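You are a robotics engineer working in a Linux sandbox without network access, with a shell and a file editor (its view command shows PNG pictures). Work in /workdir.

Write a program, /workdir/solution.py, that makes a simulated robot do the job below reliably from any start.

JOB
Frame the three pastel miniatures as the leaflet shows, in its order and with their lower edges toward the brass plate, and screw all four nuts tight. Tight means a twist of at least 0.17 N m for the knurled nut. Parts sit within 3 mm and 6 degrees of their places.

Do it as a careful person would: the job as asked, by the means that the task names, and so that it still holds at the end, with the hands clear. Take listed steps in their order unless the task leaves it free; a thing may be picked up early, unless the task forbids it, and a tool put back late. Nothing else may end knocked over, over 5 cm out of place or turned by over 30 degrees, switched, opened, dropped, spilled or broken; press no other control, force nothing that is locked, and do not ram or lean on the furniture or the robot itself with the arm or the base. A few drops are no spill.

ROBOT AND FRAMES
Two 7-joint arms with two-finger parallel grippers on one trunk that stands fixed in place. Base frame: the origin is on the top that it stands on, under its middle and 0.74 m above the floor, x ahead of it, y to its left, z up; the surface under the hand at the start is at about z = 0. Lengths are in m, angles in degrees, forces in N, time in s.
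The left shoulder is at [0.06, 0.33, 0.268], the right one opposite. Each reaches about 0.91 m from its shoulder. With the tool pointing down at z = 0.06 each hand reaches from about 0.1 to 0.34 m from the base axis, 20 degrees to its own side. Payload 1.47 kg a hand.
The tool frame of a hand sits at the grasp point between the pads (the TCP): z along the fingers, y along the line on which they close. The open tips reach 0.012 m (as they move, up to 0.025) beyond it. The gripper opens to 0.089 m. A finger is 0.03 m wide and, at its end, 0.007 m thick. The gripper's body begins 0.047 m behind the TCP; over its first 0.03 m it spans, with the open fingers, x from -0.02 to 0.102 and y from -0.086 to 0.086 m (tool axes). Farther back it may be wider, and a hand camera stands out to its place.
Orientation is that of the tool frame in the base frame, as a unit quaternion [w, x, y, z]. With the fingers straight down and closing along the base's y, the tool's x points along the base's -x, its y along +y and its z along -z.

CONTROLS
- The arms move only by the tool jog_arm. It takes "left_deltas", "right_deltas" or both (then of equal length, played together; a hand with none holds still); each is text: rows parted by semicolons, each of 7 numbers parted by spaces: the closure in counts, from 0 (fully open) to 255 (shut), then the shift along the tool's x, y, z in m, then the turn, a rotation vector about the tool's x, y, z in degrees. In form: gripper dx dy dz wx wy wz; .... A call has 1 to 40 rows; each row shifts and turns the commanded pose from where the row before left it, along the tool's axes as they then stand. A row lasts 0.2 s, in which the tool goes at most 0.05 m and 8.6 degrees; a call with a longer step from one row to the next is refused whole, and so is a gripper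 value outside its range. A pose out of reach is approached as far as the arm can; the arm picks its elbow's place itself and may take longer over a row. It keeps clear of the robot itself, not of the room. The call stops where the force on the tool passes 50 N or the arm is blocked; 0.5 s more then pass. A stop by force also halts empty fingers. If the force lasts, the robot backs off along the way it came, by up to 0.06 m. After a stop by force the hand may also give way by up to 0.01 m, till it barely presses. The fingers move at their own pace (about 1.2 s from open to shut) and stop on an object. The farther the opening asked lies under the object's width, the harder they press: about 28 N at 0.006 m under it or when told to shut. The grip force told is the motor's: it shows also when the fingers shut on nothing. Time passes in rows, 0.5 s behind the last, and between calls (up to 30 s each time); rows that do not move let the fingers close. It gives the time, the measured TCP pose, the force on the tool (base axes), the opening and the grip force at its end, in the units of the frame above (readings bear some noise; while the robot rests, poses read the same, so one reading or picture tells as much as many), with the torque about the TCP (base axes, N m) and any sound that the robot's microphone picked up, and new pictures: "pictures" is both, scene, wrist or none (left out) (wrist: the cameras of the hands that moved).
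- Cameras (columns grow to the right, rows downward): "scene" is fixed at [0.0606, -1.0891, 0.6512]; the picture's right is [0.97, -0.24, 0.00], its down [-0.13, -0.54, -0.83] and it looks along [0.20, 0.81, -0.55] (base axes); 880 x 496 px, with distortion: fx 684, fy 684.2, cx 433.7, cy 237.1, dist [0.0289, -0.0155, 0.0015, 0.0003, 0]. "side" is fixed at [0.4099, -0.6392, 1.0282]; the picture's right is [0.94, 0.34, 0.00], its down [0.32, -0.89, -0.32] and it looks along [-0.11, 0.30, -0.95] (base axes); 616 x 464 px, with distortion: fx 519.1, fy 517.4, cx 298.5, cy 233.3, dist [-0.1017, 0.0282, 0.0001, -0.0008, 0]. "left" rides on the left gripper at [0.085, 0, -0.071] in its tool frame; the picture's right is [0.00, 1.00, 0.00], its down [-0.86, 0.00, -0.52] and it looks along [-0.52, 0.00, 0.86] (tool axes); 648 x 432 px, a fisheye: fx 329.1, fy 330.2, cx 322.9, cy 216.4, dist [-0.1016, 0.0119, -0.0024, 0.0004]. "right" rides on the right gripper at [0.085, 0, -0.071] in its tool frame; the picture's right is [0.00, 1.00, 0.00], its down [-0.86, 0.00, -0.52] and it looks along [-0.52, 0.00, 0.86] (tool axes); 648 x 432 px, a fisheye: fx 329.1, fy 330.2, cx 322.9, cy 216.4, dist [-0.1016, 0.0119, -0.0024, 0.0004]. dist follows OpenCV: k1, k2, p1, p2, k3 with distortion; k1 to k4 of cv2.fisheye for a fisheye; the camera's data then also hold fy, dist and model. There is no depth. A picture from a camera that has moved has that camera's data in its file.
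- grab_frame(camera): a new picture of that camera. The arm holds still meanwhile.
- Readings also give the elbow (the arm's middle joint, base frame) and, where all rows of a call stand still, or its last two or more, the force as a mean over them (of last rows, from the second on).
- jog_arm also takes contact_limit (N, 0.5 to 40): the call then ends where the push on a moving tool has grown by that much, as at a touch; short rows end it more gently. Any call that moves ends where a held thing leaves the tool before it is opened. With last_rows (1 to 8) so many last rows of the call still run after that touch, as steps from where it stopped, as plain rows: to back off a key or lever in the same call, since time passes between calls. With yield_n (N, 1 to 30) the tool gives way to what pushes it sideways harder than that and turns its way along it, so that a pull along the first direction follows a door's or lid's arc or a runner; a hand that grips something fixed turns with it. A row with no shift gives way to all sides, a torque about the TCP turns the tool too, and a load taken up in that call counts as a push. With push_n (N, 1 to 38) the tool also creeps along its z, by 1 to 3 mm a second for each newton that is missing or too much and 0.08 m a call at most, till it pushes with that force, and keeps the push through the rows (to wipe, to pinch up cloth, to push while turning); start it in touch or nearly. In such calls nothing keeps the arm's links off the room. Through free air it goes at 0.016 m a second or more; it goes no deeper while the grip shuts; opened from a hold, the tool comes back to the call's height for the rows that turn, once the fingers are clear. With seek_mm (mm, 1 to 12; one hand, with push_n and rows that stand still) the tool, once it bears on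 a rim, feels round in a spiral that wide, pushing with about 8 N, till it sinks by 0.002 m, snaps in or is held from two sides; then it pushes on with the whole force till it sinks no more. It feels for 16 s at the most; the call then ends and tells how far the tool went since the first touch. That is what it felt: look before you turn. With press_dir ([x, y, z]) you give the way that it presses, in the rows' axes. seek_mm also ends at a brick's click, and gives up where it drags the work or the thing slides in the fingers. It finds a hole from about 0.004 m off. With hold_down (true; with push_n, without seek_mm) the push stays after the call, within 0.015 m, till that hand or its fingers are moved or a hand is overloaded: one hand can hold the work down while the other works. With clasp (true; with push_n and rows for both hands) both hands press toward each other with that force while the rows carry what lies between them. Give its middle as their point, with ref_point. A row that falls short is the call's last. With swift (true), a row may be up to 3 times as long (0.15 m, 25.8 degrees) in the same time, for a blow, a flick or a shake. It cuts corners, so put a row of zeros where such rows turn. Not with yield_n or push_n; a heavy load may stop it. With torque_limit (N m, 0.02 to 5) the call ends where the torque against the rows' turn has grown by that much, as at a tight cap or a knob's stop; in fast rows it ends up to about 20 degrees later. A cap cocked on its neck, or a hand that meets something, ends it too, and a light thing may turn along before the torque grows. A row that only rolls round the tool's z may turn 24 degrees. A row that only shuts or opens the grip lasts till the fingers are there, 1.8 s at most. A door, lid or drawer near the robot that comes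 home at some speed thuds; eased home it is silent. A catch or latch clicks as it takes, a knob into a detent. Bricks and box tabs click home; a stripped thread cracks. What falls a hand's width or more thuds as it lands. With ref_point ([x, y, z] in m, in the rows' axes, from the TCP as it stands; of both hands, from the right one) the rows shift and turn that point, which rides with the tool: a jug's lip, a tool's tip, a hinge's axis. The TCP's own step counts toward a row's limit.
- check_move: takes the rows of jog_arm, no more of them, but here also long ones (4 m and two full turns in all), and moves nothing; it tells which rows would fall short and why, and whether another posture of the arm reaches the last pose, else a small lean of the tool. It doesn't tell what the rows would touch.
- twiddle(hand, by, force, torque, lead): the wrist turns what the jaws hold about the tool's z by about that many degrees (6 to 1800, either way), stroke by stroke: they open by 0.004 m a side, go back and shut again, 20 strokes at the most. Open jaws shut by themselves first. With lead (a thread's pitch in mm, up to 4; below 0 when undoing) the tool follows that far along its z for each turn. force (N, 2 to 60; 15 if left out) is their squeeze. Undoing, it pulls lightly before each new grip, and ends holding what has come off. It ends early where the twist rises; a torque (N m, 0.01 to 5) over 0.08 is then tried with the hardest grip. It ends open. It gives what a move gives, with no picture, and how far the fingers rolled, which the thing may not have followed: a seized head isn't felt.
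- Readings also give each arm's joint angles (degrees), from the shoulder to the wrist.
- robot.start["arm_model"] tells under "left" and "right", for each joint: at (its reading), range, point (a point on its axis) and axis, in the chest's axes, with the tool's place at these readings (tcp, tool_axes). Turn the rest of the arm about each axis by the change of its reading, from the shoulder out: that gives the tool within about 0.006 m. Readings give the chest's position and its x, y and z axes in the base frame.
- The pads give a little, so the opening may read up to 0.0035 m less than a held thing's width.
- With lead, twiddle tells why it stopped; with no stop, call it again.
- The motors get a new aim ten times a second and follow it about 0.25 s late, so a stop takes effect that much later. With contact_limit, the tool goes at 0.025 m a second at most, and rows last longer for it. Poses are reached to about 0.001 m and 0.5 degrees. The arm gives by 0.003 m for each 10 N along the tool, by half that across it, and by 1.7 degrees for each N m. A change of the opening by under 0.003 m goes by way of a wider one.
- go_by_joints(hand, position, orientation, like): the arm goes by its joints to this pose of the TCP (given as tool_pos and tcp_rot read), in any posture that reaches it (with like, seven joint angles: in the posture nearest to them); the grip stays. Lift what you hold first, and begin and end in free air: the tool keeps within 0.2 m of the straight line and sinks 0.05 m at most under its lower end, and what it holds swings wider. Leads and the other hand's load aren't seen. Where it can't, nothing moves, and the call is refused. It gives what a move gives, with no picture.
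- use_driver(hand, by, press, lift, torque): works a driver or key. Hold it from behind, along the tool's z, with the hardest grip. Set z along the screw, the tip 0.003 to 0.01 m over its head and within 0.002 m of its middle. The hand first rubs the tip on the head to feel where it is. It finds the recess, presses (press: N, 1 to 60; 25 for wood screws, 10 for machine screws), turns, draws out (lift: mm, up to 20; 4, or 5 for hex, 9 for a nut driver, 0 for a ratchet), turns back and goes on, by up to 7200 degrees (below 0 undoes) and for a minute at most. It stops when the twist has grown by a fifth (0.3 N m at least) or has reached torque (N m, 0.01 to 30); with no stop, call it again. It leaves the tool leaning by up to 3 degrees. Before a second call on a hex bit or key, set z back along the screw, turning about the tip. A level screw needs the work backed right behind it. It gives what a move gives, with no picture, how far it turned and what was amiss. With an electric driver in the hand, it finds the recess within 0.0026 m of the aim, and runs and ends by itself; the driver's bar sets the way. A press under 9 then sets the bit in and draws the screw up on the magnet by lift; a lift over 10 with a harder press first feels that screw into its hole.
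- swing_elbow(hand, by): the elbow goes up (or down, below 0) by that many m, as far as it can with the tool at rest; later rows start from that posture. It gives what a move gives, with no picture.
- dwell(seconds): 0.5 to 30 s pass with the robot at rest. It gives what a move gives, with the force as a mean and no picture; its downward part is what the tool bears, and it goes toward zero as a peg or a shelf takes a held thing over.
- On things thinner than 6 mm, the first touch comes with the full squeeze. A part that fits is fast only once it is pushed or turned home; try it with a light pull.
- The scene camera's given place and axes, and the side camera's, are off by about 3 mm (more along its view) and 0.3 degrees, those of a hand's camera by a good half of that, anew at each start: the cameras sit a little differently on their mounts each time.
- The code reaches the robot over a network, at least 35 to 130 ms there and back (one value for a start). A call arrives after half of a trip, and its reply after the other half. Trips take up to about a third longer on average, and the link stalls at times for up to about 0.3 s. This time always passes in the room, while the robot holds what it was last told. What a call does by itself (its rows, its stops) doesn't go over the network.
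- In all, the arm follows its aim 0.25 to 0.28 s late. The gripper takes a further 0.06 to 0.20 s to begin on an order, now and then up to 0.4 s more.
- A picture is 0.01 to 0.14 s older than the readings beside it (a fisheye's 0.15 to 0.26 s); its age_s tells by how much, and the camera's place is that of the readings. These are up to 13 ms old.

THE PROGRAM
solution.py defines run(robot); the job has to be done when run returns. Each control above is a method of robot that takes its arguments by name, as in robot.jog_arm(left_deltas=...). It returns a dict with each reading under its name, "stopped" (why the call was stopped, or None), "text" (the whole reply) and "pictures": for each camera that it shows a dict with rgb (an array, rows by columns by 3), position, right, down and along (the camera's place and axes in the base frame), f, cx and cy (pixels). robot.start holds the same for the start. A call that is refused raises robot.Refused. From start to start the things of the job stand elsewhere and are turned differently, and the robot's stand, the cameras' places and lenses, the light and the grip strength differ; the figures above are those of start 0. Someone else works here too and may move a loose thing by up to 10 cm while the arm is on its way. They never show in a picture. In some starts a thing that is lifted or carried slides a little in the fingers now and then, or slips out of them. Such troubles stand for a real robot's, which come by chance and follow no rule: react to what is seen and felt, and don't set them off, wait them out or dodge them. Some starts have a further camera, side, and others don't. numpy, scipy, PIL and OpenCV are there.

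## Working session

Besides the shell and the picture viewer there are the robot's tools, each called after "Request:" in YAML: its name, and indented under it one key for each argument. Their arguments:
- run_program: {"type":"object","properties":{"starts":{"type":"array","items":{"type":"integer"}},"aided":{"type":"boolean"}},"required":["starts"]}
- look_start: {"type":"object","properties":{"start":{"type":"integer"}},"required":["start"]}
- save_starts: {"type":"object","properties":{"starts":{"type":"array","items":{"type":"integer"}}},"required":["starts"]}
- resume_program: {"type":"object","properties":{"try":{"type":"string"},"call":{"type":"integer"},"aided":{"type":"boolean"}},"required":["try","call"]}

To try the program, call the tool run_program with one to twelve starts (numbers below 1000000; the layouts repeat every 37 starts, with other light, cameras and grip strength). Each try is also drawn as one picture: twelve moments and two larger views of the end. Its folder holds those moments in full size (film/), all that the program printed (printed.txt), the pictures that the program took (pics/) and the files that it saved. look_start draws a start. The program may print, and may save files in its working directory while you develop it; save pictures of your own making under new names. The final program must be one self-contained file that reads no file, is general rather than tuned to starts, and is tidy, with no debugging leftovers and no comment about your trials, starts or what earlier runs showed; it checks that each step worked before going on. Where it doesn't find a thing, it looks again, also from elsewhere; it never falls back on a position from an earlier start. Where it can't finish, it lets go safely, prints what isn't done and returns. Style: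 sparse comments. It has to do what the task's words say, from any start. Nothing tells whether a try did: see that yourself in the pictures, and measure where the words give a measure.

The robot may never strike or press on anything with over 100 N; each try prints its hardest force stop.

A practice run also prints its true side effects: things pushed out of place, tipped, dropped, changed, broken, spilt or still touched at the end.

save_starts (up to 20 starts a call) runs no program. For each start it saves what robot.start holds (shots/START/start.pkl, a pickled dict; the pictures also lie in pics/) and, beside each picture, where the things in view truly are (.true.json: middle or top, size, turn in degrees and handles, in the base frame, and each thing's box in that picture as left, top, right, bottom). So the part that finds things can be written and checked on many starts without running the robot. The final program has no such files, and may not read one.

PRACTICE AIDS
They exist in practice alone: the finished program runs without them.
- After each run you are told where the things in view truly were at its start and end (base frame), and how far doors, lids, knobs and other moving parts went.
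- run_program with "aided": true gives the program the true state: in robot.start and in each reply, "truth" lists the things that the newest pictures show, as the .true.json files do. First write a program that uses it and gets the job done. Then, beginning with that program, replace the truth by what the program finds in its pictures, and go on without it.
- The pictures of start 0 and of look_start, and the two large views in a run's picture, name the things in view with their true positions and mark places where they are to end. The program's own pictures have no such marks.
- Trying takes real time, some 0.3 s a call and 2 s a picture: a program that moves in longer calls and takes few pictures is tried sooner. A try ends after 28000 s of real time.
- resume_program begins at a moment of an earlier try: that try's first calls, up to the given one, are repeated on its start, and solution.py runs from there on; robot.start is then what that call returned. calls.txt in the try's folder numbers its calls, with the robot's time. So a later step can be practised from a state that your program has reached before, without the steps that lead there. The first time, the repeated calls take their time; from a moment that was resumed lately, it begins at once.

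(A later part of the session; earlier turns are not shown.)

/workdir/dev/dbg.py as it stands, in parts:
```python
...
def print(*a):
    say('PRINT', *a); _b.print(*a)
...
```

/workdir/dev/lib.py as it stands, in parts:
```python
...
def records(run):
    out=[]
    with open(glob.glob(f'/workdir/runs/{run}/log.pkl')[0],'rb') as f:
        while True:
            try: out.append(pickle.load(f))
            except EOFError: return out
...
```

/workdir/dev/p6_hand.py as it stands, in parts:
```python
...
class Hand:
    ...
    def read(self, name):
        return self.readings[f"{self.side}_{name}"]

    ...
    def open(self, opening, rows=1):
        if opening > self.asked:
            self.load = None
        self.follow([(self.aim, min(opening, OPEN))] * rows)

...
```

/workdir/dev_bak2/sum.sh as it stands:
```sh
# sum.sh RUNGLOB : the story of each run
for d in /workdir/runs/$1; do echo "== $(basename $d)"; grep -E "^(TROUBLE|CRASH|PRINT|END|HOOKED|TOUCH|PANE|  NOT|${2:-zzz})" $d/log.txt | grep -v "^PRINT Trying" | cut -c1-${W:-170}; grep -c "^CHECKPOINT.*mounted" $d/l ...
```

```bash
cd /workdir && cat dev/p2_kin.py dev/p3_cam.py; cat dev/dbg.py dev/trace.py dev/lib.py dev/mk.sh dev/sum.sh dev/lg.sh dev/ed.py
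```

```text
# ---------------------------------------------------------------- the robot's shape

class Chain:
    def __init__(self, model, chest):
        self.at = np.radians(model["at"])
        self.low, self.high = (np.radians(model["range"]) + [0.05, -0.05]).T
        self.points = apply(chest, model["point"])
        self.axes = unit(np.array(model["axis"]) @ chest[:3, :3].T)
        self.tool = chest @ pose(model["tcp"], from_axes(*model["tool_axes"]))
        self.cross = np.array([np.cross(np.eye(3), a) for a in self.axes])
        self.square = self.cross @ self.cross
        self.shoulder = self.points[0]
        self.mirror = np.sign(self.axes[0][2])

    def forward(self, q):
        d = (q - self.at)[:, None, None]
        steps = np.tile(np.eye(4), (7, 1, 1))
        steps[:, :3, :3] += np.sin(d) * self.cross + (1 - np.cos(d)) * self.square
        steps[:, :3, 3] = self.points - np.einsum("nij,nj->ni", steps[:, :3, :3], self.points)
        for i in range(1, 7):
            steps[i] = steps[i - 1] @ steps[i]
        points = np.einsum("nij,nj->ni", steps[:, :3, :3], self.points) + steps[:, :3, 3]
        return steps[6] @ self.tool, points, np.einsum("nij,nj->ni", steps[:, :3, :3], self.axes)

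    def solve(self, T, seed):
        q, best = np.clip(seed, self.low, self.high), []
        for _ in range(40):
            now, points, axes = self.forward(q)
            e = np.r_[T[:3, 3] - now[:3, 3], 0.3 * cv2.Rodrigues(T[:3, :3] @ now[:3, :3].T)[0].ravel()]
            best.append(np.linalg.norm(e))
            if best[-1] < 3e-4:
                return q
            if len(best) > 6 and best[-1] > 0.85 * best[-6]:
                break
            J = np.vstack([np.cross(axes, now[:3, 3] - points).T, 0.3 * axes.T])
            for _ in range(2):
                step = J.T @ np.linalg.solve(J @ J.T + (1e-5 + 0.02 * best[-1]) * np.eye(6), e)
                stuck = (q + step < self.low) | (q + step > self.high)
                if not stuck.any():
                    break
                J = J * np.where(stuck, 0.05, 1)
            q = np.clip(q + step / max(1, np.abs(step).max() / 0.5), self.low, self.high)
        return None

    def seeds(self, T):
        """Joint angles to start a search from: the elbow up first, then swung aside."""
        wrist = T[:3, 3] - 0.27 * T[:3, 2] - self.shoulder
        if not 0.15 < np.linalg.norm(wrist) < 0.76:
            return
        ahead, span = heading(wrist), np.hypot(*wrist[:2])
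        for elbow, bent in itertools.product((0, 30, -30, 60, -60, 90, -90), (1, -1)):
            q = np.radians([self.mirror * ahead - 0.5 * elbow, np.interp(span, [0.2, 0.45, 0.7], [-5, 15, 60]), elbow,
                            np.interp(span, [0.2, 0.5, 0.7], [165, 125, 70]), 0, 0, 0])
            straight, _, axes = self.forward(q)
            bend = bent * np.cross(axes[5], straight[:3, 2])
            q[4] = np.arctan2(np.cross(axes[4], bend) @ T[:3, 2], bend @ T[:3, 2])
            if abs(q[4]) > 2.1:
                continue
            q[5] = bent * np.arccos(np.clip(straight[:3, 2] @ T[:3, 2], -1, 1))
            R = self.forward(q)[0][:3, :3].T @ T[:3, :3]
            q[6] = self.mirror * np.arctan2(R[1, 0] - R[0, 1], R[0, 0] + R[1, 1])
            yield q

    def arcs(self, A, B):
        """Runs of tool poses from A to B that swing round the shoulder and turn mainly about the vertical."""
        foot, turn = self.shoulder * [1, 1, 0], Rotation.from_matrix(B[:3, :3] @ A[:3, :3].T).as_quat()
        ends = np.array([[np.hypot(*p[:2]), heading(p), p[2]] for p in (A[:3, 3] - foot, B[:3, 3] - foot)])
        swing = ends[1, 1] - ends[0, 1]
        twisted = wrapped(2 * np.degrees(np.arctan2(turn[2], turn[3])) - swing)
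        for (wider, higher), roll in itertools.product(((0, 0), (0, 0.05), (0.08, 0.03), (-0.08, 0.05), (0, 0.12)),
                                                       (twisted, twisted - np.copysign(360, twisted))):
            n = int(max(abs(swing + roll) / 14, abs(roll) / 14, abs(swing) / 6, gap(A, B)[0] / 0.035, 6))
            tipping, run = pose(R=rot(Z, -swing - roll) @ B[:3, :3]), []
            for share in np.arange(1, n) / n:
                bow = min(1, 4 * share, 4 - 4 * share)
                span, bearing, z = ends[0] + share * (ends[1] - ends[0]) + [bow * wider, 0, bow * higher]
                run.append(pose(foot + rot(Z, bearing) @ [span, 0, z],
                                rot(Z, share * (swing + roll)) @ between(A, tipping, share)[:3, :3]))
            yield run + [B]

    def balls(self, q):
        """The links from the foot to the wrist."""
        T, p, a = self.forward(q)
        up, fore, side = unit(p[2] - p[1]), self.mirror * a[4], self.mirror * a
        wrist = p[6] - T[:3, 2] * (T[:3, 2] @ (p[6] - p[5]))
        bend = p[5] - 0.19 * fore
        ends = np.array([p[0] - 0.26 * Z, p[0], p[1], p[1] + 0.06 * side[1], p[1] + 0.06 * side[1] + 0.07 * up, p[2],
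                         p[3], p[3] - 0.07 * side[3], p[3] - 0.07 * side[3], bend, bend, p[5] - 0.045 * side[5],
                         p[5], wrist, wrist, T[:3, 3] - 0.16 * T[:3, 2]])
        link = LINKS[:, 0].astype(int)
        return T, np.c_[ends[2 * link] + LINKS[:, 1:2] * (ends[2 * link + 1] - ends[2 * link]), LINKS[:, 2]]


LINKS = np.array([(link, share, radius) for link, (radius, n) in enumerate(
    [(0.055, 7), (0.062, 2), (0.06, 5), (0.058, 2), (0.055, 4), (0.045, 6), (0.046, 3), (0.043, 3)])
    for share in np.linspace(0, 1, n)])
MAST = np.vstack([capsule([0, 0, 0.1], [-0.155, 0, 0.72], 0.022, 22), [[0.012, 0, 0.01, 0.052], [-0.1, 0, 0.9, 0.15]],
                  capsule([-0.09, 0, 0.09], [0.06, 0, 0.09], 0.035, 6)])
MOUNT = pose([0.085, 0, -0.071], from_axes([0, 1, 0], [-0.8564, 0, -0.5163], [-0.5163, 0, 0.8564]))


def linkage(opening):
    return np.arcsin((np.clip(opening, 0, OPEN) / 2 - 0.009) / 0.055)


def reach(opening):
    """How far the finger tips stand out beyond the TCP."""
    return 0.055 * np.cos(linkage(opening)) - 0.0298


def hand_balls(opening):
    """Fingers, gripper body and camera in the tool frame."""
    tip, pad, knee = reach(opening), opening / 2, linkage(opening) + 0.452
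    half = [capsule([-0.0115, pad + 0.0035, tip - back], [0.0115, pad + 0.0035, tip - back], 0.0035, 5)
            for back in (0.0035, 0.009, 0.015)]
    half += [capsule([-0.008, pad + 0.007, tip - back], [0.008, pad + 0.007, tip - back], 0.007, 3)
             for back in (0.024, 0.034)]
    half.append(capsule([-0.008, pad + 0.018, tip - 0.05], [0.008, pad + 0.018, tip - 0.05], 0.011, 2))
    y, z = 0.035 + 0.0503 * np.sin(knee), 0.0503 * np.cos(knee) - 0.0909
    half.append(capsule([-0.01, y, z], [0.01, y, z], 0.0065, 3))
    half.append(capsule([0, 0.016, -0.1], [0, 0.008, -0.15], 0.037, 3))
    half = np.vstack(half)
    return np.vstack([half, half * [1, -1, 1, 1], capsule([0.089, 0, -0.078], [0.045, 0, -0.14], 0.019, 4),
                      [[0.089, 0.008, -0.075, 0.019], [0.089, -0.008, -0.075, 0.019], [-0.05, 0, -0.15, 0.028]]])


def part_balls(kind):
    w, l, t = SIZE[kind]
    if kind == "nut":
        return np.array([[0.005 * np.cos(a), 0.005 * np.sin(a), -t / 2, t / 2] for a in np.arange(6) * np.pi / 3])
    x, y = (np.linspace(-1, 1, int(np.ceil(s / max(t, 0.02))) + 1) * (s - t) / 2 for s in (w, l))
    return np.array([[a, b, -t / 2, t / 2] for a in x for b in y])


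# ---------------------------------------------------------------- cameras

class View:
    def __init__(self, picture, T=None):
        self.rgb = np.ascontiguousarray(picture["rgb"][..., :3]).astype(np.float32)
        given = pose(picture["position"], from_axes(picture["right"], picture["down"], picture["along"]))
        self.T = given if T is None else T
        self.focal = np.array([picture["f"], picture.get("fy", picture["f"])])
        self.middle = np.array([picture["cx"], picture["cy"]])
        self.k = np.r_[picture.get("dist", []), np.zeros(5)]
        self.fisheye = picture.get("model") == "fisheye"
        self.usable = np.zeros(self.rgb.shape[:2], np.uint8)
        self.usable[3:-3, 3:-3] = 1
        if self.fisheye:
            rows, columns = np.indices(self.usable.shape)
            self.usable[np.hypot(columns - self.middle[0], rows - self.middle[1]) > 0.92 * self.focal[0]] = 0
            self.usable[rows > self.middle[1] + 0.51 * self.focal[1]] = 0

    @property
    def eye(self):
        return self.T[:3, 3]

    def project(self, points):
        c, k = (np.asarray(points, float) - self.eye) @ self.T[:3, :3], self.k
        r = np.maximum(np.hypot(c[..., 0], c[..., 1]), 1e-9)
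        angle = np.arctan2(r, c[..., 2])
        if self.fisheye:
            t = np.minimum(angle, 1.4)
            flat = c[..., :2] * (t * np.polyval([k[3], k[2], k[1], k[0], 1], t * t) / r)[..., None]
        else:
            flat = c[..., :2] * (np.tan(np.minimum(angle, 0.9)) / r)[..., None]
            x, y = flat[..., 0], flat[..., 1]
            r2 = x * x + y * y
            flat = flat * np.polyval([k[4], k[1], k[0], 1], r2)[..., None] + np.stack(
                [2 * k[2] * x * y + k[3] * (r2 + 2 * x * x), k[2] * (r2 + 2 * y * y) + 2 * k[3] * x * y], -1)
        return flat * self.focal + self.middle

    def sample(self, pixels, image=None):
        image = self.rgb if image is None else image
        grid = pixels.reshape(len(pixels), -1, 2).astype(np.float32)
        out = cv2.remap(image, grid, None, cv2.INTER_LINEAR, borderMode=cv2.BORDER_CONSTANT)
        return out.reshape(pixels.shape[:-1] + image.shape[2:])

    def shows(self, pixels):
        return self.sample(pixels, self.usable) > 0

    def blank(self, balls):
        """Marks what these balls hide as unusable."""
        way = balls[:, :3] - self.eye
        distance = np.linalg.norm(way, axis=1)
        ahead = (way @ self.T[:3, 2] > 0.2 * distance) & (distance > 1.3 * balls[:, 3])
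        across = unit(np.cross(way, self.T[:3, 2] + 1e-3))
        turn = np.linspace(0, 2 * np.pi, 12, endpoint=False)[:, None, None]
        rim = np.cos(turn) * across + np.sin(turn) * np.cross(unit(way), across)
        rim = self.project(balls[:, :3] + rim * (1.05 * balls[:, 3:] + 0.0025))
        for i in np.flatnonzero(ahead):
            cv2.fillConvexPoly(self.usable, np.int32(np.round(rim[:, i])), 0)
        self.usable = cv2.morphologyEx(self.usable, cv2.MORPH_OPEN, np.ones((15, 15), np.uint8))

    def without(self, points):
        """A copy in which the solid that these points span is unusable."""
        view = copy.copy(self)
        view.usable = self.usable.copy()
        cv2.fillConvexPoly(view.usable, cv2.convexHull(np.int32(np.round(self.project(points)))), 0)
        return view


# ================================================================ development harness (not in the final file)
import pickle as _pk, time as _time, sys as _sys, traceback as _tb, builtins as _b
np.set_printoptions(precision=4, suppress=True, linewidth=220)
_log = open('log.txt', 'w'); _LOG = []; _TRUTH = {}; _T0 = _time.time(); _BENCH = []
def say(*a):
    _log.write(' '.join(str(x) for x in a) + '\n'); _log.flush()
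def print(*a):
    say('PRINT', *a); _b.print(*a)
def _where(n=4):
    return '<'.join(f.name for f in _tb.extract_stack()[::-1][2:2+n] if not f.name.startswith('_'))
_N = [0]
class _Counted:
    def __init__(s, robot): s.r, s.Refused, s.start = robot, robot.Refused, dict(robot.start)
    def __getattr__(s, n):
        def f(**kw):
            r = getattr(s.r, n)(**kw); _N[0] += 1; return r
        return f
def checkpoint(tag, **extra):
    b = _BENCH[0]
    st = dict(bench={k: v for k, v in vars(b).items() if k not in ('robot', 'left', 'right', 'hands')}, n=_N[0], extra=extra, readings={k:v for k,v in b.left.readings.items() if k not in ('pictures','text')}, arm_model=b.robot.start['arm_model'],
              hands=[{k: v for k, v in vars(h).items() if k not in ('robot', 'readings', 'chain', 'load', 'waits')} for h in b.hands],
              loads=[b.parts.index(h.load) if h.load else None for h in b.hands])
    st['bench']['parts'] = [vars(p) for p in b.parts]; st['bench'].pop('pane')
    for d in st['hands']: g = d['grip']; d['grip'] = g and (type(g).__name__, vars(g))
    _pk.dump(st, open('state_%d.pkl' % _N[0], 'wb')); say('CHECKPOINT', _N[0], tag)
def restore(robot, cls, path):
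    st = _pk.load(open('/workdir/runs/' + path, 'rb')); robot.start = dict(robot.start); robot.start['arm_model'] = st['arm_model']
    b = cls(robot); _N[0] = st['n']; vars(b).update(st['bench']); b.parts = []
    for d in st['bench']['parts']:
        b.parts.append(Part(d['kind'], d['name'])); vars(b.parts[-1]).update(d)
    for h, d, l in zip(b.hands, st['hands'], st['loads']):
        vars(h).update(d); h.load = None if l is None else b.parts[l]
        if h.grip: g = object.__new__(globals()[h.grip[0]]); vars(g).update(h.grip[1]); h.grip = g
    b.pane = [p for p in b.parts if p.kind == 'pane'][0]
    return b, st['extra']
_call0 = Hand.call
def _call(self, control, **kw):
    try:
        r = _call0(self, control, **kw)
    except Trouble as e:
        say('   !!', self.side[0], control, str(e)[:200], _where(), 'o', self.read('opening'), self.pose[:3, 3]); raise
    if control != 'dwell':
        extra = {k: v for k, v in r.items() if not k.startswith(('left_', 'right_', 'chest', 'text', 'time', 'truth', 'pictures', 'stopped', 'left joints', 'right joints'))}
        st = r['stopped'] or ''
        say('   ', self.side[0], control[:3], '#%d %.0fs' % (_N[0], r['time']), self.pose[:3, 3], 'o%.4f' % self.read('opening'), 'F', self.read('ft_force'),
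            np.round(np.degrees(self.joints)).astype(int) if control[:2] == 'go' else '', 'TOUCH' if 'changed by as much' in st else st[:150], extra or '', _where())
    return r
Hand.call = _call
_look0 = Hand.look
def _look(self):
    got = {}
    robot = self.robot
    class Tap:
        Refused = robot.Refused
        def __getattr__(s, n): return getattr(robot, n)
        def grab_frame(s, **kw):
            got['r'] = robot.grab_frame(**kw); return got['r']
    self.robot = Tap()
    try: v = _look0(self)
    finally: self.robot = robot
    p = dict(got['r']['pictures'][self.side]); p['rgb'] = cv2.imencode('.png', np.ascontiguousarray(p['rgb']))[1]
    tr = got['r'].get('truth'); tr = tr.get('things') if isinstance(tr, dict) else tr
    if tr: _TRUTH['now'] = tr
    b = _BENCH[0] if _BENCH else None
    v.n = len(_LOG)
    rec = dict(n=len(_LOG), tag=_where(6), side=self.side, T=self.pose, mount=self.mount, opening=self.read('opening'), pic=p, truth=tr, time=self.readings['time'],
               load=self.load and self.load.name, hold=self.hold, frame=b and b.frame, grey=b and b.grey, board=b and b.board,
               parts=b and [(q.kind, q.name, q.T, q.seat is not None) for q in b.parts],
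               robot=b and np.vstack([MAST, b.other(self).balls(True), self.balls()[:26]]))
    _LOG.append(rec['n'])
    with open('log.pkl', 'ab') as f: _pk.dump(rec, f)
    say('    view', rec['n'], self.side[0], rec['tag'])
    return v
Hand.look = _look
_init0 = Bench.__init__
def _init(self, robot):
    _init0(self, _Counted(robot)); _BENCH[:] = [self]
Bench.__init__ = _init
def err(A,B):
    D=inv(B)@A; return np.r_[D[:3,3]*1000,np.degrees(rotvec(D[:3,:3]))].round(2)
def tell(*words):
    say('   TRUTH',[(t['name'][:7],t['centre'],t['yaw'],t['tilt']) for t in _TRUTH.get('now',[]) if any(w in t['name'] for w in words)])

def _wrap(cls,name,after=None,before=None):
    f=getattr(cls,name)
    def g(self,*a,**k):
        if before: before(self,*a,**k)
        try: r=f(self,*a,**k)
        except Trouble as e:
            if not getattr(e,'told',0): say('TROUBLE in',name,e); e.told=1
            raise
        if after: after(self,r,*a,**k)
        return r
    g.__name__='_g'; g.__code__=g.__code__.replace(co_name='_g'); setattr(cls,name,g)
def _true(kind,T):
    c=[t for t in _TRUTH.get('now',[]) if kind_of({'spacer':'bar','knurled':'nut','acrylic':'pane'}.get(t['name'].split()[0],t['name'].split()[0]))==kind]
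    if not c or T is None: return ''
    m=middle_of(kind,T); t=min(c,key=lambda t:np.linalg.norm(m-t['centre'])); return 'off %s yaw %.0f/%.0f tilt %.0f/%d'%((1000*(m-t['centre'])).round(1),heading(T[:3,0]),t['yaw'],tilt_of(T),t['tilt'])
_wrap(Framer,'mount',before=lambda s,p:say('MOUNT',p.name),after=lambda s,r,p:checkpoint(('mounted ' if p.seat is not None else 'moved ')+p.name))
_wrap(Framer,'recover',before=lambda s,p:checkpoint('trouble '+p.name,part=s.parts.index(p) if p in s.parts else None))
_wrap(Scout,'notice_perched',after=lambda s,r,*a:say('  perched; missing',s.missing(),s.parts[-1].name,'%.2f'%s.parts[-1].support,_true(s.parts[-1].kind,s.parts[-1].T)))
_wrap(Scout,'survey',after=lambda s,r:(say('PANE',err(s.pane.T,s.stand),'BOARD',err(s.board,level(s.frame,0)),s.leaflet is not None),checkpoint('surveyed')))
_wrap(Scout,'notice',after=lambda s,r,*a,**k:say('  loose',' '.join('%s%s%s'%(p.name[:3],(1000*p.middle).round().astype(int),'t%.0f'%tilt_of(p.T) if tilt_of(p.T)>1 else '') for p in s.loose())))
_wrap(Scout,'locate',after=lambda s,r,p,*a:say('  located',p.name,_true(p.kind,p.T)))
_wrap(Scout,'find_pane',after=lambda s,r,*a:say('  pane found',r,_true('pane',s.pane.T)))
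_wrap(Handler,'take',after=lambda s,r,p:say('TOOK',p.name,r[0].side,r[0].grip.pitch,'%.1f'%r[0].grip.cost,r[1]))
_g0=Handler.gauge; Handler.gauge=lambda s,h,v:_g0(h,v)
_wrap(Handler,'gauge',before=lambda s,h,v:setattr(h,'h0',h.hold),after=lambda s,r,h,v:say('  gauged',h.load.name,'SLID' if gap(h.hold,h.h0)[0]>0.002 or gap(h.hold,h.h0)[1]>3 else '',err(h.pose@h.hold,h.pose@h.h0),_true(h.load.kind,h.pose@h.hold)))
_wrap(Handler,'sits',after=lambda s,r,p,v:r or say('  not sitting',p.name,_true(p.kind,p.T)))
_wrap(Framer,'watch_pane',before=lambda s,h:setattr(h,'h0',h.hold),after=lambda s,r,h:say('  watched',err(h.pose@h.hold,h.pose@h.h0),_true('pane',h.pose@h.hold)))
_wrap(Framer,'hook_pane',after=lambda s,r,*a:say('HOOKED',r))
_wrap(Framer,'take_pane',after=lambda s,r:(say('TOOK pane',r.side,r.grip.skew),checkpoint('pane held')))
_wrap(Framer,'touch',after=lambda s,r,*a:say('TOUCH height %.4f'%r))
for _n in ('insert','screw_on','lay_down','lay_pane','look_round','check_seats'): _wrap(Framer,_n,before=lambda s,*a,_n=_n:say('  >',_n))
_run0=run
def run(robot):
    try: _run0(robot)
    except Exception: say('CRASH',_tb.format_exc()); _b.print('CRASH',_tb.format_exc()[-300:])
    say('END real %.0fs cpu %.0fs undone %s'%(_time.time()-_T0,_time.process_time(),_BENCH[0].undone()))
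import pickle,sys,os,glob,time,json
sys.path.insert(0,'/workdir/dev')
from mont import mont
exec(''.join(open(f).read() for f in sorted(glob.glob('/workdir/dev/p[0-9]_*.py'))))
np.set_printoptions(precision=3,suppress=True,linewidth=200)
def records(run):
    out=[]
    with open(glob.glob(f'/workdir/runs/{run}/log.pkl')[0],'rb') as f:
        while True:
            try: out.append(pickle.load(f))
            except EOFError: return out
def mkview(r,mount=None):
    p=dict(r['pic']); p['rgb']=cv2.imdecode(p['rgb'],1)
    v=View(p,r['T']@(r['mount'] if mount is None else mount)); v.tool=r['T']; v.n=r['n']
    v.blank(placed(r['T'],hand_balls(r['opening'])))
    if r.get('robot') is not None: v.blank(r['robot'])
    return v
def bgr(im): return np.clip(im,0,255).astype(np.uint8)[...,::-1].copy()
def show(run,idx,cols=3,scale=1,out='/workdir/v/a.png',mask=False):
    R=records(run); ims=[]
    for i in idx:
        v=mkview(R[i]); im=v.rgb.copy()
        if mask: im[v.usable==0]+=(60,0,0)
        ims.append(bgr(im))
    mont(ims,cols,out,scale,list(idx))
def overlay(v,items,centre,size=0.09,px=420,gamma=0.6):
    """crop of a view round a 3D point, with outlines drawn"""
    c=v.project(centre); d=np.linalg.norm(centre-v.eye); half=min(size/d*v.focal[0]*0.6,260); k=px/2/half
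    M=np.array([[k,0,px/2-k*c[0]],[0,k,px/2-k*c[1]]])
    im=cv2.warpAffine(bgr(255*(v.rgb/255)**gamma),M,(px,px),flags=cv2.INTER_CUBIC)
    for T,outline,col in items:
        e=outline(apply(inv(T),v.eye)); p=v.project(apply(T,e[:,0])); ok=v.shows(p)
        for q in (p[ok]@M[:,:2].T+M[:,2]): cv2.circle(im,(int(q[0]*8),int(q[1]*8)),8,col,-1,cv2.LINE_AA,3)
    return im
def err(A,B):
    D=inv(B)@A; return np.r_[D[:3,3]*1000,np.degrees(rotvec(D[:3,:3]))]
class _B(Bench):
    def __init__(s,r): s.board=r['board']; s.frame=r['frame']
exec(open('/workdir/dev/aid.py').read().split('def truth_parts')[0])
def rec_truth(r):
    b=_B(r); return [truth_pose(b,t) for t in r['truth'] if t['name'].split()[0] in ORDER+('spacer','knurled')]
def shape_fit(sets,make,p0,doubt,contrast=other_colour,free=(0,1,5),faint=0.1,rounds=4):
    """sets: [(views,T)]; make(p)->outline with fixed point count; returns p"""
    p=np.array(p0,float); sets=[list(s) for s in sets]
    for it in range(rounds):
        A=np.zeros((len(p),len(p))); g=np.zeros(len(p)); rs=[]
        for s in sets:
            views,T=s; T,su=fit(views,T,make(p),contrast,doubt,(4,3),faint=faint); s[1]=T
            if su<0.6: continue
            Js=[];ys=[];ws=[]
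            for v in views:
                eye=apply(inv(T),v.eye); e0=make(p)(eye); f=find_edges(v,T,make(p),contrast,3,())
                if f is None: continue
                P0=apply(T,e0[:,0]); idx=np.array([np.argmin(np.abs(P0-q).sum(1)) for q in f[0]])
                D=[]
                for k in range(len(p)):
                    e1=make(p+np.eye(len(p))[k]*1e-7)(eye)
                    D.append((((apply(T,e1[:,0])-P0)/1e-7)[idx]*f[1]).sum(1) if len(e1)==len(e0) else np.zeros(len(idx)))
                off,tr=pick_edges(f[2],f[3],f[4],np.zeros(len(idx)),0.8,faint)
                Js.append(np.c_[motion_rows(f[0],f[1],T)[:,list(free)],np.array(D).T]); ys.append(off); ws.append(tr/(1+(off/0.7)**2)**2)
            J=np.vstack(Js); y=np.concatenate(ys); w=np.concatenate(ws); H=J.T@(w[:,None]*J)+np.eye(J.shape[1])*1e-3; b=J.T@(w*y); n=len(free)
            K=H[n:,:n]@np.linalg.inv(H[:n,:n]); A+=H[n:,n:]-K@H[:n,n:]; g+=b[n:]-K@b[:n]; rs.append(np.sqrt((w*y*y).sum()/w.sum()))
        p=p+np.linalg.solve(A+np.eye(len(p))*1e5,g); print(len(rs),'rms %.3f'%np.mean(rs),p*1000)
    return p,sets
def take_sets(runs):
    out=[]
    for run in runs:
        R=records(run)
        for i,r in enumerate(R[:-3]):
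            if R[i+3]['load'] and all('take' in x['tag'] and not x['load'] for x in R[i:i+3]):
                name=R[i+3]['load']; T=min((T for n,T in rec_truth(R[i+2]) if n==name),key=lambda T:np.linalg.norm(T[:3,3]-R[i+2]['T'][:3,3]))
                out.append((run,i,name,[mkview(x) for x in R[i:i+3]],T))
    return out
def bench(r):
    b=Framer.__new__(Framer); b.frame,b.board=r['frame'],r['board']; b.parts=[]; b.hands=[]; b.leaflet=None; b.grey=r.get('grey')
    for k,n,T,s in r['parts']:
        p=Part(k,n,T); p.seat=inv(b.frame)@T if s else None; b.parts.append(p)
    b.pane=[p for p in b.parts if p.kind=='pane'][0]
    return b
def vs_truth(p,r):
    c=[t for t in r['truth'] or [] if kind_of({'spacer':'bar','knurled':'nut','acrylic':'pane'}.get(t['name'].split()[0],t['name'].split()[0]))==p.kind]
    if not c: return '?'
    m=p.middle; t=min(c,key=lambda t:np.linalg.norm(m-t['centre'])); return '%s s%.2f off %s yaw %.0f/%.0f tilt %.0f/%d'%(p.name,p.support,(1000*(m-t['centre'])).round(1),heading(p.T[:3,0]),t['yaw'],tilt_of(p.T),t['tilt'])
def offline(path,joints=None):
    """a Framer as at a checkpoint, without a robot"""
    st=pickle.load(open('/workdir/runs/'+path,'rb')); s0=pickle.load(open('/workdir/shots/0/start.pkl','rb'))
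    class Rb: start={**s0,**st.get('readings',{}),'arm_model':st['arm_model']}
    b=Framer(Rb); vars(b).update(st['bench']); b.parts=[]
    for d in st['bench']['parts']: b.parts.append(Part(d['kind'],d['name'])); vars(b.parts[-1]).update(d)
    for h,d,l in zip(b.hands,st['hands'],st['loads']):
        vars(h).update(d); h.load=None if l is None else b.parts[l]
        if h.grip: g=object.__new__(globals()[h.grip[0]]); vars(g).update(h.grip[1]); h.grip=g
        if 'readings' not in st:
            L=[l for l in open('/workdir/runs/'+path.split('/')[0]+'/log.txt') if l.startswith('    %s go_ #'%h.side[0]) and int(l.split('#')[1].split()[0])<=st['n']][-1]
            q=h.chain.solve(h.aim,np.radians([float(x) for x in L.split('[')[3].split(']')[0].split()]))
            x,y,z,w=Rotation.from_matrix(h.aim[:3,:3]).as_quat()
            h.readings.update({h.side+'_joint angles':np.degrees(q),h.side+'_tool_pos':h.aim[:3,3],h.side+'_tcp_rot':[w,x,y,z],h.side+'_opening':h.grip.width if h.load and h.load.kind!='pane' else h.asked})
    b.pane=[p for p in b.parts if p.kind=='pane'][0]
    return b
cd /workdir/dev; cat p[0-9]_*.py dbg.py "$@" > ../solution.py; cd ..; python3 -m py_compile solution.py
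# sum.sh RUNGLOB [extra pattern]: the story of each run
for d in /workdir/runs/$1; do echo "== $(basename $d) $(grep '^CHECKPOINT' $d/log.txt | awk '$3=="mounted"{printf "%s%s ", substr($4,1,1),$2}') $(grep '^END' $d/log.txt)"; grep -E "^(TROUBLE|CRASH|PRINT Stop|HOOKED False|CHECKPOINT [0-9]+ (trouble|moved)|  gauged [a-z]+ SLID|${2:-zzz})" $d/log.txt | sed 's/CHECKPOINT/  @/; s/TROUBLE in/T/; s/  */ /g' | cut -c1-${W:-150} | head -${N:-14}; done
# lg.sh run pattern before after
grep -m${5:-1} -B$3 -A$4 -- "$2" /workdir/runs/$1/log.txt | sed -E "s/\{\"(left|right) joints allow[^}]*\}//; s/ +/ /g; s/<run<<module>|<run//; s/np.float64//g; s/([0-9]\.[0-9]{4})[0-9]+/\1/g" | cut -c1-${W:-200}
d='/workdir/dev/'
def sub(f,a,b):
    s=open(d+f).read(); assert s.count(a)==1,(f,a,s.count(a)); open(d+f,'w').write(s.replace(a,b))
def cut(f,a,b,new):
    s=open(d+f).read(); assert s.count(a)==1,(f,a,s.count(a)); i=s.index(a); j=s.index(b,i+1) if b else len(s); open(d+f,'w').write(s[:i]+new+s[j:])
```

```bash
cd /workdir && sh dev/sum.sh '026*' 2>&1 | head -120
```

```text
== 026_start1 s79 b108 m137 b166 b195 p244 n280 n316  
== 026_start10 s79 b108 m155 b184 b214 p290 n326  
 gauged birch SLID [-0.1 1. 1.73 -0.69 0. 0. ] off [0.5 0.2 0.5] yaw -90/-90 tilt 1/1
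T locate the nut is not where it was seen
 @ 346 trouble nut
== 026_start11 s88 b117 m146 b176 b205 p255 n291 n361  END real 1350s cpu 56s undone ['nut', 'nut']
 gauged birch SLID [ 0.2 0.46 -2.73 -2.86 -0. 0. ] off [-0.7 -0.6 -0.7] yaw -90/-90 tilt 3/3
T screw_on the nut slipped out of the fingers
 @ 307 trouble nut
CRASH Traceback (most recent call last):
== 026_start12 s80 b109 m170 b200 b297 p352 n388  
T insert the moonlight cannot reach its seat
 @ 124 trouble moonlight
T insert the bar cannot reach its seat
 @ 218 trouble bar
T insert the bar cannot reach its seat
 @ 250 trouble bar
 gauged bar SLID [-0.12 -0.48 -1.99 -1.48 -0.03 -0.06] off [-0.8 -0.2 -1. ] yaw -45/-45 tilt 1/0
== 026_start20 s101 b148 m177 b206 b235 p296 n332  
 @ 71 moved sunset
T take no hand can get at the birch
 @ 101 trouble birch
== 026_start27  END real 243s cpu 25s undone ['sunset', 'birch', 'moonlight', 'bar', 'bar', 'pane', 'nut', 'nut', 'nut', 'nut']
T insert the sunset does not go into its seat
 @ 91 trouble sunset
CRASH Traceback (most recent call last):
== 026_start3 s79 b108  END real 572s cpu 46s undone ['moonlight', 'bar', 'bar', 'pane', 'nut', 'nut', 'nut', 'nut']
T locate the moonlight is not where it was seen
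 @ 119 trouble moonlight
T locate the moonlight is not where it was seen
 @ 137 trouble moonlight
T locate the moonlight is not where it was seen
 @ 163 trouble moonlight
T locate the moonlight is not where it was seen
 @ 189 trouble moonlight
T locate the moonlight is not where it was seen
 @ 215 trouble moonlight
T locate the moonlight is not where it was seen
 @ 241 trouble moonlight
T locate the moonlight is not where it was seen
 @ 267 trouble moonlight
== 026_start32 s82 b111 m140 b170 b199 p249 n286  
== 026_start33 s88 b186 m241 b271  END real 1186s cpu 169s undone ['bar', 'pane', 'nut', 'nut', 'nut', 'nut']
T insert the birch does not go into its seat
 @ 130 trouble birch
T take the moonlight slipped out of the fingers
 @ 201 trouble moonlight
T insert the bar slipped out of the fingers
 @ 287 trouble bar
T locate the bar is not where it was seen
 @ 401 trouble bar
T locate the bar is not where it was seen
 @ 417 trouble bar
PRINT Stopped: no loose bar is to be seen. Not done: bar, pane, nut, nut, nut, nut.
== 026_start35 s81 b110 m139 b168 b198 p270 n315 n351  
== 026_start4 s87 b117 m146 b176 b206 p268 n304  
== 026_start5 s80 b109 m291 b326 b421 p509  
T insert the moonlight cannot reach its seat
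 @ 124 trouble moonlight
T insert the moonlight cannot reach its seat
 @ 156 trouble moonlight
T insert the moonlight cannot reach its seat
 @ 188 trouble moonlight
T insert the moonlight cannot reach its seat
 @ 220 trouble moonlight
T take the moonlight slipped out of the fingers
 @ 252 trouble moonlight
T insert the bar cannot reach its seat
 @ 344 trouble bar
T lay_down the bar slipped out of the fingers
T insert the bar cannot reach its seat
```

```bash
cd /workdir && grep -h "TOUCH.*feel<insert" runs/026*/log.txt | sed -E 's/ +/ /g; s/\{.*\}//' | cut -c1-120 | head -70
```

```text
 l jog #73 112s [0.432 0.2215 0.0497] o0.0537 F [0.6, 0.3, 0.5] TOUCH feel<insert<mount
 l jog #102 150s [0.4328 0.1499 0.049 ] o0.0540 F [0.4, 0.8, 0.1] TOUCH feel<insert<mount
 l jog #160 230s [0.428 0.2684 0.055 ] o0.0181 F [-1.3, 0.1, 0.4] TOUCH feel<insert<mount
 l jog #189 272s [0.4279 0.0314 0.0552] o0.0180 F [-0.5, -0.2, 0.4] TOUCH feel<insert<mount
 r jog #73 116s [ 0.4318 -0.1283 0.0501] o0.0540 F [0.5, 0.0, 0.5] TOUCH feel<insert<mount
 r jog #102 159s [ 0.4314 -0.1997 0.0474] o0.0538 F [-0.7, -0.4, 0.7] TOUCH feel<insert<mount
 r jog #131 199s [ 0.4335 -0.2717 0.0512] o0.0540 F [-0.2, -0.9, -0.2] TOUCH feel<insert<mount
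 r jog #140 212s [ 0.433 -0.2725 0.0506] o0.0540 F [-0.3, -0.4, 0.4] TOUCH feel<insert<mount
 r jog #149 223s [ 0.4329 -0.2722 0.0491] o0.0540 F [0.2, -0.8, -0.2] TOUCH feel<insert<mount
 r jog #178 270s [ 0.4284 -0.0814 0.0551] o0.0180 F [-0.4, 0.2, 2.3] TOUCH feel<insert<mount
 r jog #207 311s [ 0.4287 -0.319 0.0791] o0.0181 F [-1.4, -0.6, 1.6] TOUCH feel<insert<mount
 l jog #73 112s [0.4318 0.222 0.05 ] o0.0540 F [-1.7, -0.3, 0.2] TOUCH feel<insert<mount
 l jog #82 123s [0.4319 0.2227 0.0483] o0.0540 F [0.5, 0.1, 1.4] TOUCH feel<insert<mount
 l jog #140 204s [0.4326 0.0859 0.0427] o0.0761 F [-0.8, -0.1, 0.9] TOUCH feel<insert<mount
 l jog #169 244s [0.4274 0.2686 0.0763] o0.0180 F [-0.4, 0.7, -0.9] TOUCH feel<insert<mount
 l jog #199 292s [0.4285 0.0319 0.0543] o0.0178 F [-0.9, -0.4, 1.0] TOUCH feel<insert<mount
 r jog #74 108s [ 0.5023 -0.1746 0.0486] o0.0542 F [-1.6, 0.0, 0.3] TOUCH feel<insert<mount
 r jog #103 144s [ 0.554 -0.2248 0.0477] o0.0539 F [-1.4, 0.6, 1.1] TOUCH feel<insert<mount
 r jog #164 234s [ 0.6037 -0.2758 0.0481] o0.0541 F [-0.3, 0.5, 0.8] TOUCH feel<insert<mount
 r jog #193 271s [ 0.467 -0.1442 0.0779] o0.0181 F [-0.6, -0.4, 1.0] TOUCH feel<insert<mount
 r jog #290 420s [ 0.6345 -0.3122 0.078 ] o0.0183 F [0.1, -0.3, -0.1] TOUCH feel<insert<mount
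 r jog #95 155s [ 0.4322 -0.1781 0.0492] o0.0540 F [-0.7, 0.1, -0.2] TOUCH feel<insert<mount
 r jog #133 207s [ 0.4318 -0.2509 0.0492] o0.0541 F [0.3, 0.4, -0.5] TOUCH feel<insert<mount
 r jog #142 220s [ 0.4315 -0.2505 0.0473] o0.0541 F [0.0, -0.3, 0.5] TOUCH feel<insert<mount
 r jog #171 262s [ 0.4324 -0.3216 0.0505] o0.0541 F [0.4, 0.5, 0.5] TOUCH feel<insert<mount
 r jog #200 306s [ 0.4282 -0.1318 0.055 ] o0.0179 F [-0.1, 0.6, 1.1] TOUCH feel<insert<mount
 r jog #229 352s [ 0.4263 -0.3695 0.0538] o0.0178 F [0.3, 0.1, 1.1] TOUCH feel<insert<mount
 r jog #72 109s [ 0.503 -0.174 0.0497] o0.0538 F [-0.3, -0.1, 0.4] TOUCH feel<insert<mount
 r jog #81 120s [ 0.5031 -0.1739 0.0497] o0.0538 F [-1.0, -1.6, 1.0] TOUCH feel<insert<mount
 r jog #90 132s [ 0.5039 -0.1733 0.0499] o0.0538 F [-0.7, -0.4, 0.7] TOUCH feel<insert<mount
 l jog #73 111s [0.4324 0.2225 0.0496] o0.0541 F [0.0, -0.3, 0.7] TOUCH feel<insert<mount
 l jog #102 150s [0.4322 0.1497 0.0479] o0.0539 F [1.0, 0.1, 0.9] TOUCH feel<insert<mount
 l jog #76 120s [0.4375 0.222 0.0518] o0.0541 F [0.1, -0.8, 0.2] TOUCH feel<insert<mount
 l jog #105 158s [0.4327 0.1494 0.0483] o0.0540 F [-1.1, 0.1, 0.7] TOUCH feel<insert<mount
 l jog #134 195s [0.4327 0.0784 0.0489] o0.0536 F [-0.6, -0.1, 0.7] TOUCH feel<insert<mount
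 l jog #163 234s [0.4289 0.2685 0.0779] o0.0181 F [-0.8, -0.1, 0.7] TOUCH feel<insert<mount
 l jog #193 280s [0.4288 0.0314 0.0541] o0.0178 F [0.2, 0.5, 1.2] TOUCH feel<insert<mount
 l jog #73 121s [0.4334 0.3215 0.0505] o0.0541 F [-0.1, 1.3, 0.8] TOUCH feel<insert<mount
 l jog #82 133s [0.4326 0.3218 0.0482] o0.0541 F [0.0, -0.6, 0.8] TOUCH feel<insert<mount
 l jog #111 174s [0.4327 0.2493 0.0507] o0.0542 F [-0.5, -0.4, 0.8] TOUCH feel<insert<mount
 l jog #120 186s [0.4332 0.2491 0.0513] o0.0542 F [-0.7, 0.0, 0.8] TOUCH feel<insert<mount
 l jog #129 198s [0.4327 0.2492 0.0505] o0.0542 F [0.7, 1.6, 1.2] TOUCH feel<insert<mount
 l jog #180 283s [0.4329 0.2495 0.0491] o0.0541 F [-0.3, -0.1, 0.1] TOUCH feel<insert<mount
 l jog #235 359s [0.4314 0.1784 0.0492] o0.0541 F [0.1, 0.9, 1.3] TOUCH feel<insert<mount
 l jog #264 401s [0.4281 0.3697 0.077 ] o0.0179 F [-0.2, 0.5, 0.1] TOUCH feel<insert<mount
 r jog #73 106s [ 0.4321 -0.2286 0.0491] o0.0541 F [-0.4, -0.1, 1.2] TOUCH feel<insert<mount
 r jog #104 145s [ 0.4326 -0.2996 0.0481] o0.0541 F [0.5, 0.3, -0.7] TOUCH feel<insert<mount
 r jog #133 180s [ 0.4325 -0.3716 0.0498] o0.0542 F [-1.6, -0.6, -1.0] TOUCH feel<insert<mount
 r jog #162 221s [ 0.4278 -0.1813 0.0543] o0.0180 F [-0.2, -0.3, 1.1] TOUCH feel<insert<mount
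 r jog #191 259s [ 0.4281 -0.4182 0.0774] o0.0180 F [-0.3, -0.8, 0.4] TOUCH feel<insert<mount
 r jog #81 120s [ 0.3278 -0.1787 0.0506] o0.0540 F [-0.4, 0.4, 0.8] TOUCH feel<insert<mount
 r jog #111 165s [ 0.3365 -0.25 0.0516] o0.0541 F [-0.6, 0.0, -1.1] TOUCH feel<insert<mount
 r jog #140 209s [ 0.3327 -0.3218 0.0494] o0.0539 F [0.1, -0.2, -0.3] TOUCH feel<insert<mount
 r jog #169 248s [ 0.3247 -0.1317 0.0777] o0.0183 F [-0.3, 0.4, -0.1] TOUCH feel<insert<mount
 r jog #199 296s [ 0.328 -0.3693 0.0765] o0.0183 F [0.4, 0.7, 0.1] TOUCH feel<insert<mount
 r jog #74 111s [ 0.5027 -0.1744 0.0487] o0.0540 F [0.4, -0.3, 0.9] TOUCH feel<insert<mount
 r jog #103 152s [ 0.553 -0.2244 0.043 ] o0.0759 F [-0.9, -0.4, -0.2] TOUCH feel<insert<mount
 r jog #317 480s [ 0.4669 -0.1432 0.0541] o0.0181 F [0.7, -0.1, 0.5] TOUCH feel<insert<mount
```

```bash
cd /workdir && grep -h -B1 "press<" runs/026*/log.txt | sed -E 's/ +/ /g; s/\{.*\}//' | cut -c1-120 | head -50; W=150 sh dev/lg.sh 026_start33 "insert the birch does" 22 1
```

```text
 l jog #268 409s [0.3827 0.2699 0.0775] o0.0242 F [0.9, 0.4, 0.8] TOUCH feel<screw_on<mount
 l jog #269 411s [0.3825 0.2699 0.0775] o0.0242 F [1.0, -0.1, 4.1] press<screw_on<mount
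--
 l jog #304 628s [0.4707 0.0349 0.077 ] o0.0248 F [-0.3, 1.2, 1.0] TOUCH feel<screw_on<mount
 l jog #305 630s [0.4707 0.0349 0.077 ] o0.0248 F [-1.4, -0.3, 4.7] press<screw_on<mount
--
 l jog #340 832s [0.3793 0.0344 0.0774] o0.0249 F [-0.6, -0.5, 0.2] TOUCH feel<screw_on<mount
 l jog #341 834s [0.3793 0.0344 0.0774] o0.0249 F [-0.6, 0.2, 3.6] press<screw_on<mount
--
 r jog #207 311s [ 0.4287 -0.319 0.0791] o0.0181 F [-1.4, -0.6, 1.6] TOUCH feel<insert<mount
 r jog #208 315s [ 0.4274 -0.3191 0.0549] o0.0181 F [0.5, -1.3, 4.5] press<insert<mount
--
 r jog #314 505s [ 0.3845 -0.0812 0.0769] o0.0243 F [-0.3, 0.7, 0.8] TOUCH feel<screw_on<mount
 r jog #315 507s [ 0.3845 -0.0812 0.0768] o0.0243 F [-0.1, 1.3, 4.3] press<screw_on<mount
--
 r jog #381 764s [ 0.4736 -0.3186 0.0774] o0.0243 F [0.0, 0.3, -0.6] TOUCH feel<screw_on<mount
 r jog #382 765s [ 0.4736 -0.3186 0.0774] o0.0243 F [-1.4, 0.4, 4.2] press<screw_on<mount
--
 l jog #169 244s [0.4274 0.2686 0.0763] o0.0180 F [-0.4, 0.7, -0.9] TOUCH feel<insert<mount
 l jog #170 248s [0.4281 0.2686 0.0533] o0.0180 F [-0.7, 1.3, 5.7] press<insert<mount
--
 l jog #279 428s [0.3829 0.2697 0.0776] o0.0246 F [0.4, 0.4, 0.0] TOUCH feel<screw_on<mount
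 l jog #280 430s [0.3827 0.2697 0.0776] o0.0246 F [0.3, 0.7, 3.8] press<screw_on<mount
--
 l jog #349 693s [0.4717 0.0313 0.0768] o0.0246 F [0.3, 0.5, 1.3] TOUCH feel<screw_on<mount
 l jog #350 695s [0.4717 0.0313 0.0768] o0.0246 F [-0.7, 0.6, 5.2] press<screw_on<mount
--
 r jog #193 271s [ 0.467 -0.1442 0.0779] o0.0181 F [-0.6, -0.4, 1.0] TOUCH feel<insert<mount
 r jog #194 275s [ 0.4662 -0.1441 0.0541] o0.0181 F [-0.9, 1.3, 5.9] press<insert<mount
--
 r jog #290 420s [ 0.6345 -0.3122 0.078 ] o0.0183 F [0.1, -0.3, -0.1] TOUCH feel<insert<mount
 r jog #291 424s [ 0.6351 -0.3111 0.0548] o0.0183 F [0.9, 0.7, 5.1] press<insert<mount
--
 r jog #376 560s [ 0.436 -0.1761 0.0773] o0.0247 F [-1.4, -0.2, 0.6] TOUCH feel<screw_on<mount
 r jog #377 561s [ 0.436 -0.1761 0.0773] o0.0247 F [-0.2, 0.6, 3.5] press<screw_on<mount
--
 r jog #412 766s [ 0.6666 -0.279 0.0765] o0.0250 F [-0.2, -0.7, 0.2] TOUCH feel<screw_on<mount
 r jog #413 767s [ 0.6666 -0.279 0.0765] o0.0250 F [-0.4, 0.6, 4.2] press<screw_on<mount
--
 r jog #320 526s [ 0.3824 -0.1311 0.0774] o0.0251 F [0.5, 0.2, -0.3] TOUCH feel<screw_on<mount
 r jog #321 528s [ 0.3824 -0.1311 0.0774] o0.0251 F [1.0, -0.2, 4.7] press<screw_on<mount
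--
 r jog #365 736s [ 0.4728 -0.3698 0.0772] o0.0250 F [1.4, 2.1, -0.2] TOUCH feel<screw_on<mount
 r jog #366 738s [ 0.4728 -0.3699 0.0772] o0.0250 F [0.2, -0.1, 3.5] press<screw_on<mount
--
 l jog #163 234s [0.4289 0.2685 0.0779] o0.0181 F [-0.8, -0.1, 0.7] TOUCH feel<insert<mount
 l jog #164 239s [0.428 0.2688 0.0544] o0.0181 F [0.0, -1.6, 4.9] press<insert<mount
--
 l jog #273 417s [0.384 0.269 0.0767] o0.0248 F [-0.1, 0.5, -0.2] TOUCH feel<screw_on<mount
 l jog #274 419s [0.3839 0.269 0.0767] o0.0248 F [0.5, 1.2, 5.1] press<screw_on<mount
 gauged birch [-0.1 0.2 0.24 0.34 -0. -0. ] off [0.1 0.5 0.6] yaw -90/-90 tilt 0/0
 l jog #110 172s [0.4316 0.2501 0.0547] o0.0542 F [0.7, -0.2, 0.0] follow<move<line_up<insert
 l jog #111 174s [0.4327 0.2493 0.0507] o0.0542 F [-0.5, -0.4, 0.8] TOUCH feel<insert<mount
 l jog #112 176s [0.4328 0.2495 0.1056] o0.0542 F [0.7, 0.2, -0.1] follow<move<insert
 l jog #113 178s [0.4327 0.2496 0.1053] o0.0542 F [0.4, -0.5, 0.0] follow<move<carry<line_up
 view 28 l look<line_up<insert<mount
 gauged birch [ 0.1 -0.2 -0.24 -0.34 0. -0. ] off [-0.7 0.4 0.4] yaw -90/-90 tilt 1/0
 l jog #116 181s [0.4329 0.2499 0.0625] o0.0542 F [-0.6, -0.3, -0.4] follow<move<line_up<insert
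 view 29 l look<line_up<insert<mount
 gauged birch [-0.1 0.2 0.24 0.34 -0. -0. ] off [0.3 0. 0.3] yaw -90/-90 tilt 0/0
 l jog #119 184s [0.4325 0.2497 0.0539] o0.0542 F [0.8, 0.1, -0.5] follow<move<line_up<insert
 l jog #120 186s [0.4332 0.2491 0.0513] o0.0542 F [-0.7, 0.0, 0.8] TOUCH feel<insert<mount
 l jog #121 187s [0.432 0.2504 0.1059] o0.0542 F [0.1, -0.6, -0.6] follow<move<insert
 l jog #122 189s [0.4321 0.2505 0.1056] o0.0542 F [0.0, -0.8, -1.1] follow<move<carry<line_up
 view 30 l look<line_up<insert<mount
 gauged birch [ 0.1 -0.2 -0.24 -0.34 0. 0. ] off [-0.2 0.4 0.7] yaw -90/-90 tilt 1/0
 l jog #125 193s [0.4336 0.2484 0.0632] o0.0542 F [0.5, -0.2, -0.4] follow<move<line_up<insert
 view 31 l look<line_up<insert<mount
 gauged birch [-0.1 0.2 0.24 0.34 -0. 0. ] off [-0.1 0.4 -0.1] yaw -90/-90 tilt 0/0
 l jog #128 196s [0.4336 0.2495 0.0552] o0.0542 F [-0.4, -0.4, -0.7] follow<move<line_up<insert
 l jog #129 198s [0.4327 0.2492 0.0505] o0.0542 F [0.7, 1.6, 1.2] TOUCH feel<insert<mount
 l jog #130 200s [0.4316 0.2499 0.1048] o0.0542 F [-0.1, 0.4, -1.0] follow<move<insert
TROUBLE in insert the birch does not go into its seat
PRINT Trying again: the birch does not go into its seat.
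```

```bash
cd /workdir && W=170 sh dev/lg.sh 026_start33 "insert the bar slipped" 8 45 | grep -v " go_ " ; cat > /tmp/a.py <<'E'
exec(open('/workdir/dev/lib.py').read())
R=records('026_start33')
for r in R:
    if r['time']>420 and r['time']<470: print(r['n'],r['tag'][:40],[(t['centre'],t['yaw'],t['tilt']) for t in r['truth'] if 'spacer' in t['name']])
E
python3 /tmp/a.py
```

```text
 located bar off [-0.5 0.2 0.2] yaw 69/69 tilt 10/10
 l jog #283 427s [ 0.2118 -0.0259 0.062 ] o0.0402 F [-0.3, -0.8, -0.1] follow<move<take
 l jog #284 430s [ 0.2165 -0.0259 0.0386] o0.0402 F [0.1, -0.8, 0.0] feel<take<mount
 l jog #285 432s [ 0.2165 -0.0256 0.0384] o0.0180 F [-0.7, 0.2, 0.7] follow<open<take
 l jog #286 434s [ 0.2157 -0.0255 0.1136] o0.0180 F [0.5, 0.5, 0.3] follow<move<take
TOOK bar left 0 0.5 True
 > insert
 !! l jog_arm the bar slipped out of the fingers follow<move<carry<line_up o 0.0089 [0.4286 0.1314 0.1104]
TROUBLE in insert the bar slipped out of the fingers
PRINT Trying again: the bar slipped out of the fingers.
CHECKPOINT 287 trouble bar
 > look_round
 view 63 l look<look_from<<genexpr><look_round<recover
 view 64 l look<look_from<<genexpr><look_round<recover
 view 65 l look<look_from<<genexpr><look_round<recover
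 loose nut[ 414 -114 18] nut[204 -93 8] nut[ 313 -122 18] nut[162 151 8]
 perched; missing ['bar'] moonlight 0.86 off [ 0.1 -1.1 -0.5] yaw -90/-90 tilt 0/0
 view 66 l look<look_at<<genexpr><tour<search<<lambda>
 view 67 l look<look_at<<genexpr><tour<search<<lambda>
 view 68 l look<look_at<<genexpr><tour<search<<lambda>
 view 69 r look<look_at<<genexpr><tour<search<<lambda>
 view 70 r look<look_at<<genexpr><tour<search<<lambda>
 loose nut[ 414 -114 18] nut[204 -93 8] nut[ 313 -122 18] nut[162 151 8]
 > look_round
 view 71 l look<look_from<<genexpr><look_round<<lambda>
 view 72 l look<look_from<<genexpr><look_round<<lambda>
 view 73 l look<look_from<<genexpr><look_round<<lambda>
 loose nut[ 414 -114 18] nut[204 -93 8] nut[ 313 -122 18] nut[162 151 8]
 perched; missing ['bar'] moonlight 0.86 off [ 0.1 -1.1 -0.5] yaw -90/-90 tilt 0/0
 view 74 l look<look_at<<genexpr><tour<search<<lambda>
 view 75 l look<look_at<<genexpr><tour<search<<lambda>
61 look<take<mount<assemble [([0.427, 0.369, 0.032], 90.0, 0), ([0.221, -0.026, 0.016], 69.0, 10)]
62 look<take<mount<assemble [([0.427, 0.369, 0.032], 90.0, 0), ([0.221, -0.026, 0.016], 69.0, 10)]
63 look<look_from<<genexpr><look_round<reco [([0.427, 0.369, 0.032], 90.0, 0), ([0.422, 0.104, 0.019], -176.0, 90)]
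64 look<look_from<<genexpr><look_round<reco [([0.427, 0.369, 0.032], 90.0, 0), ([0.422, 0.104, 0.019], -176.0, 90)]
65 look<look_from<<genexpr><look_round<reco [([0.427, 0.369, 0.032], 90.0, 0), ([0.422, 0.104, 0.019], -176.0, 90)]
```

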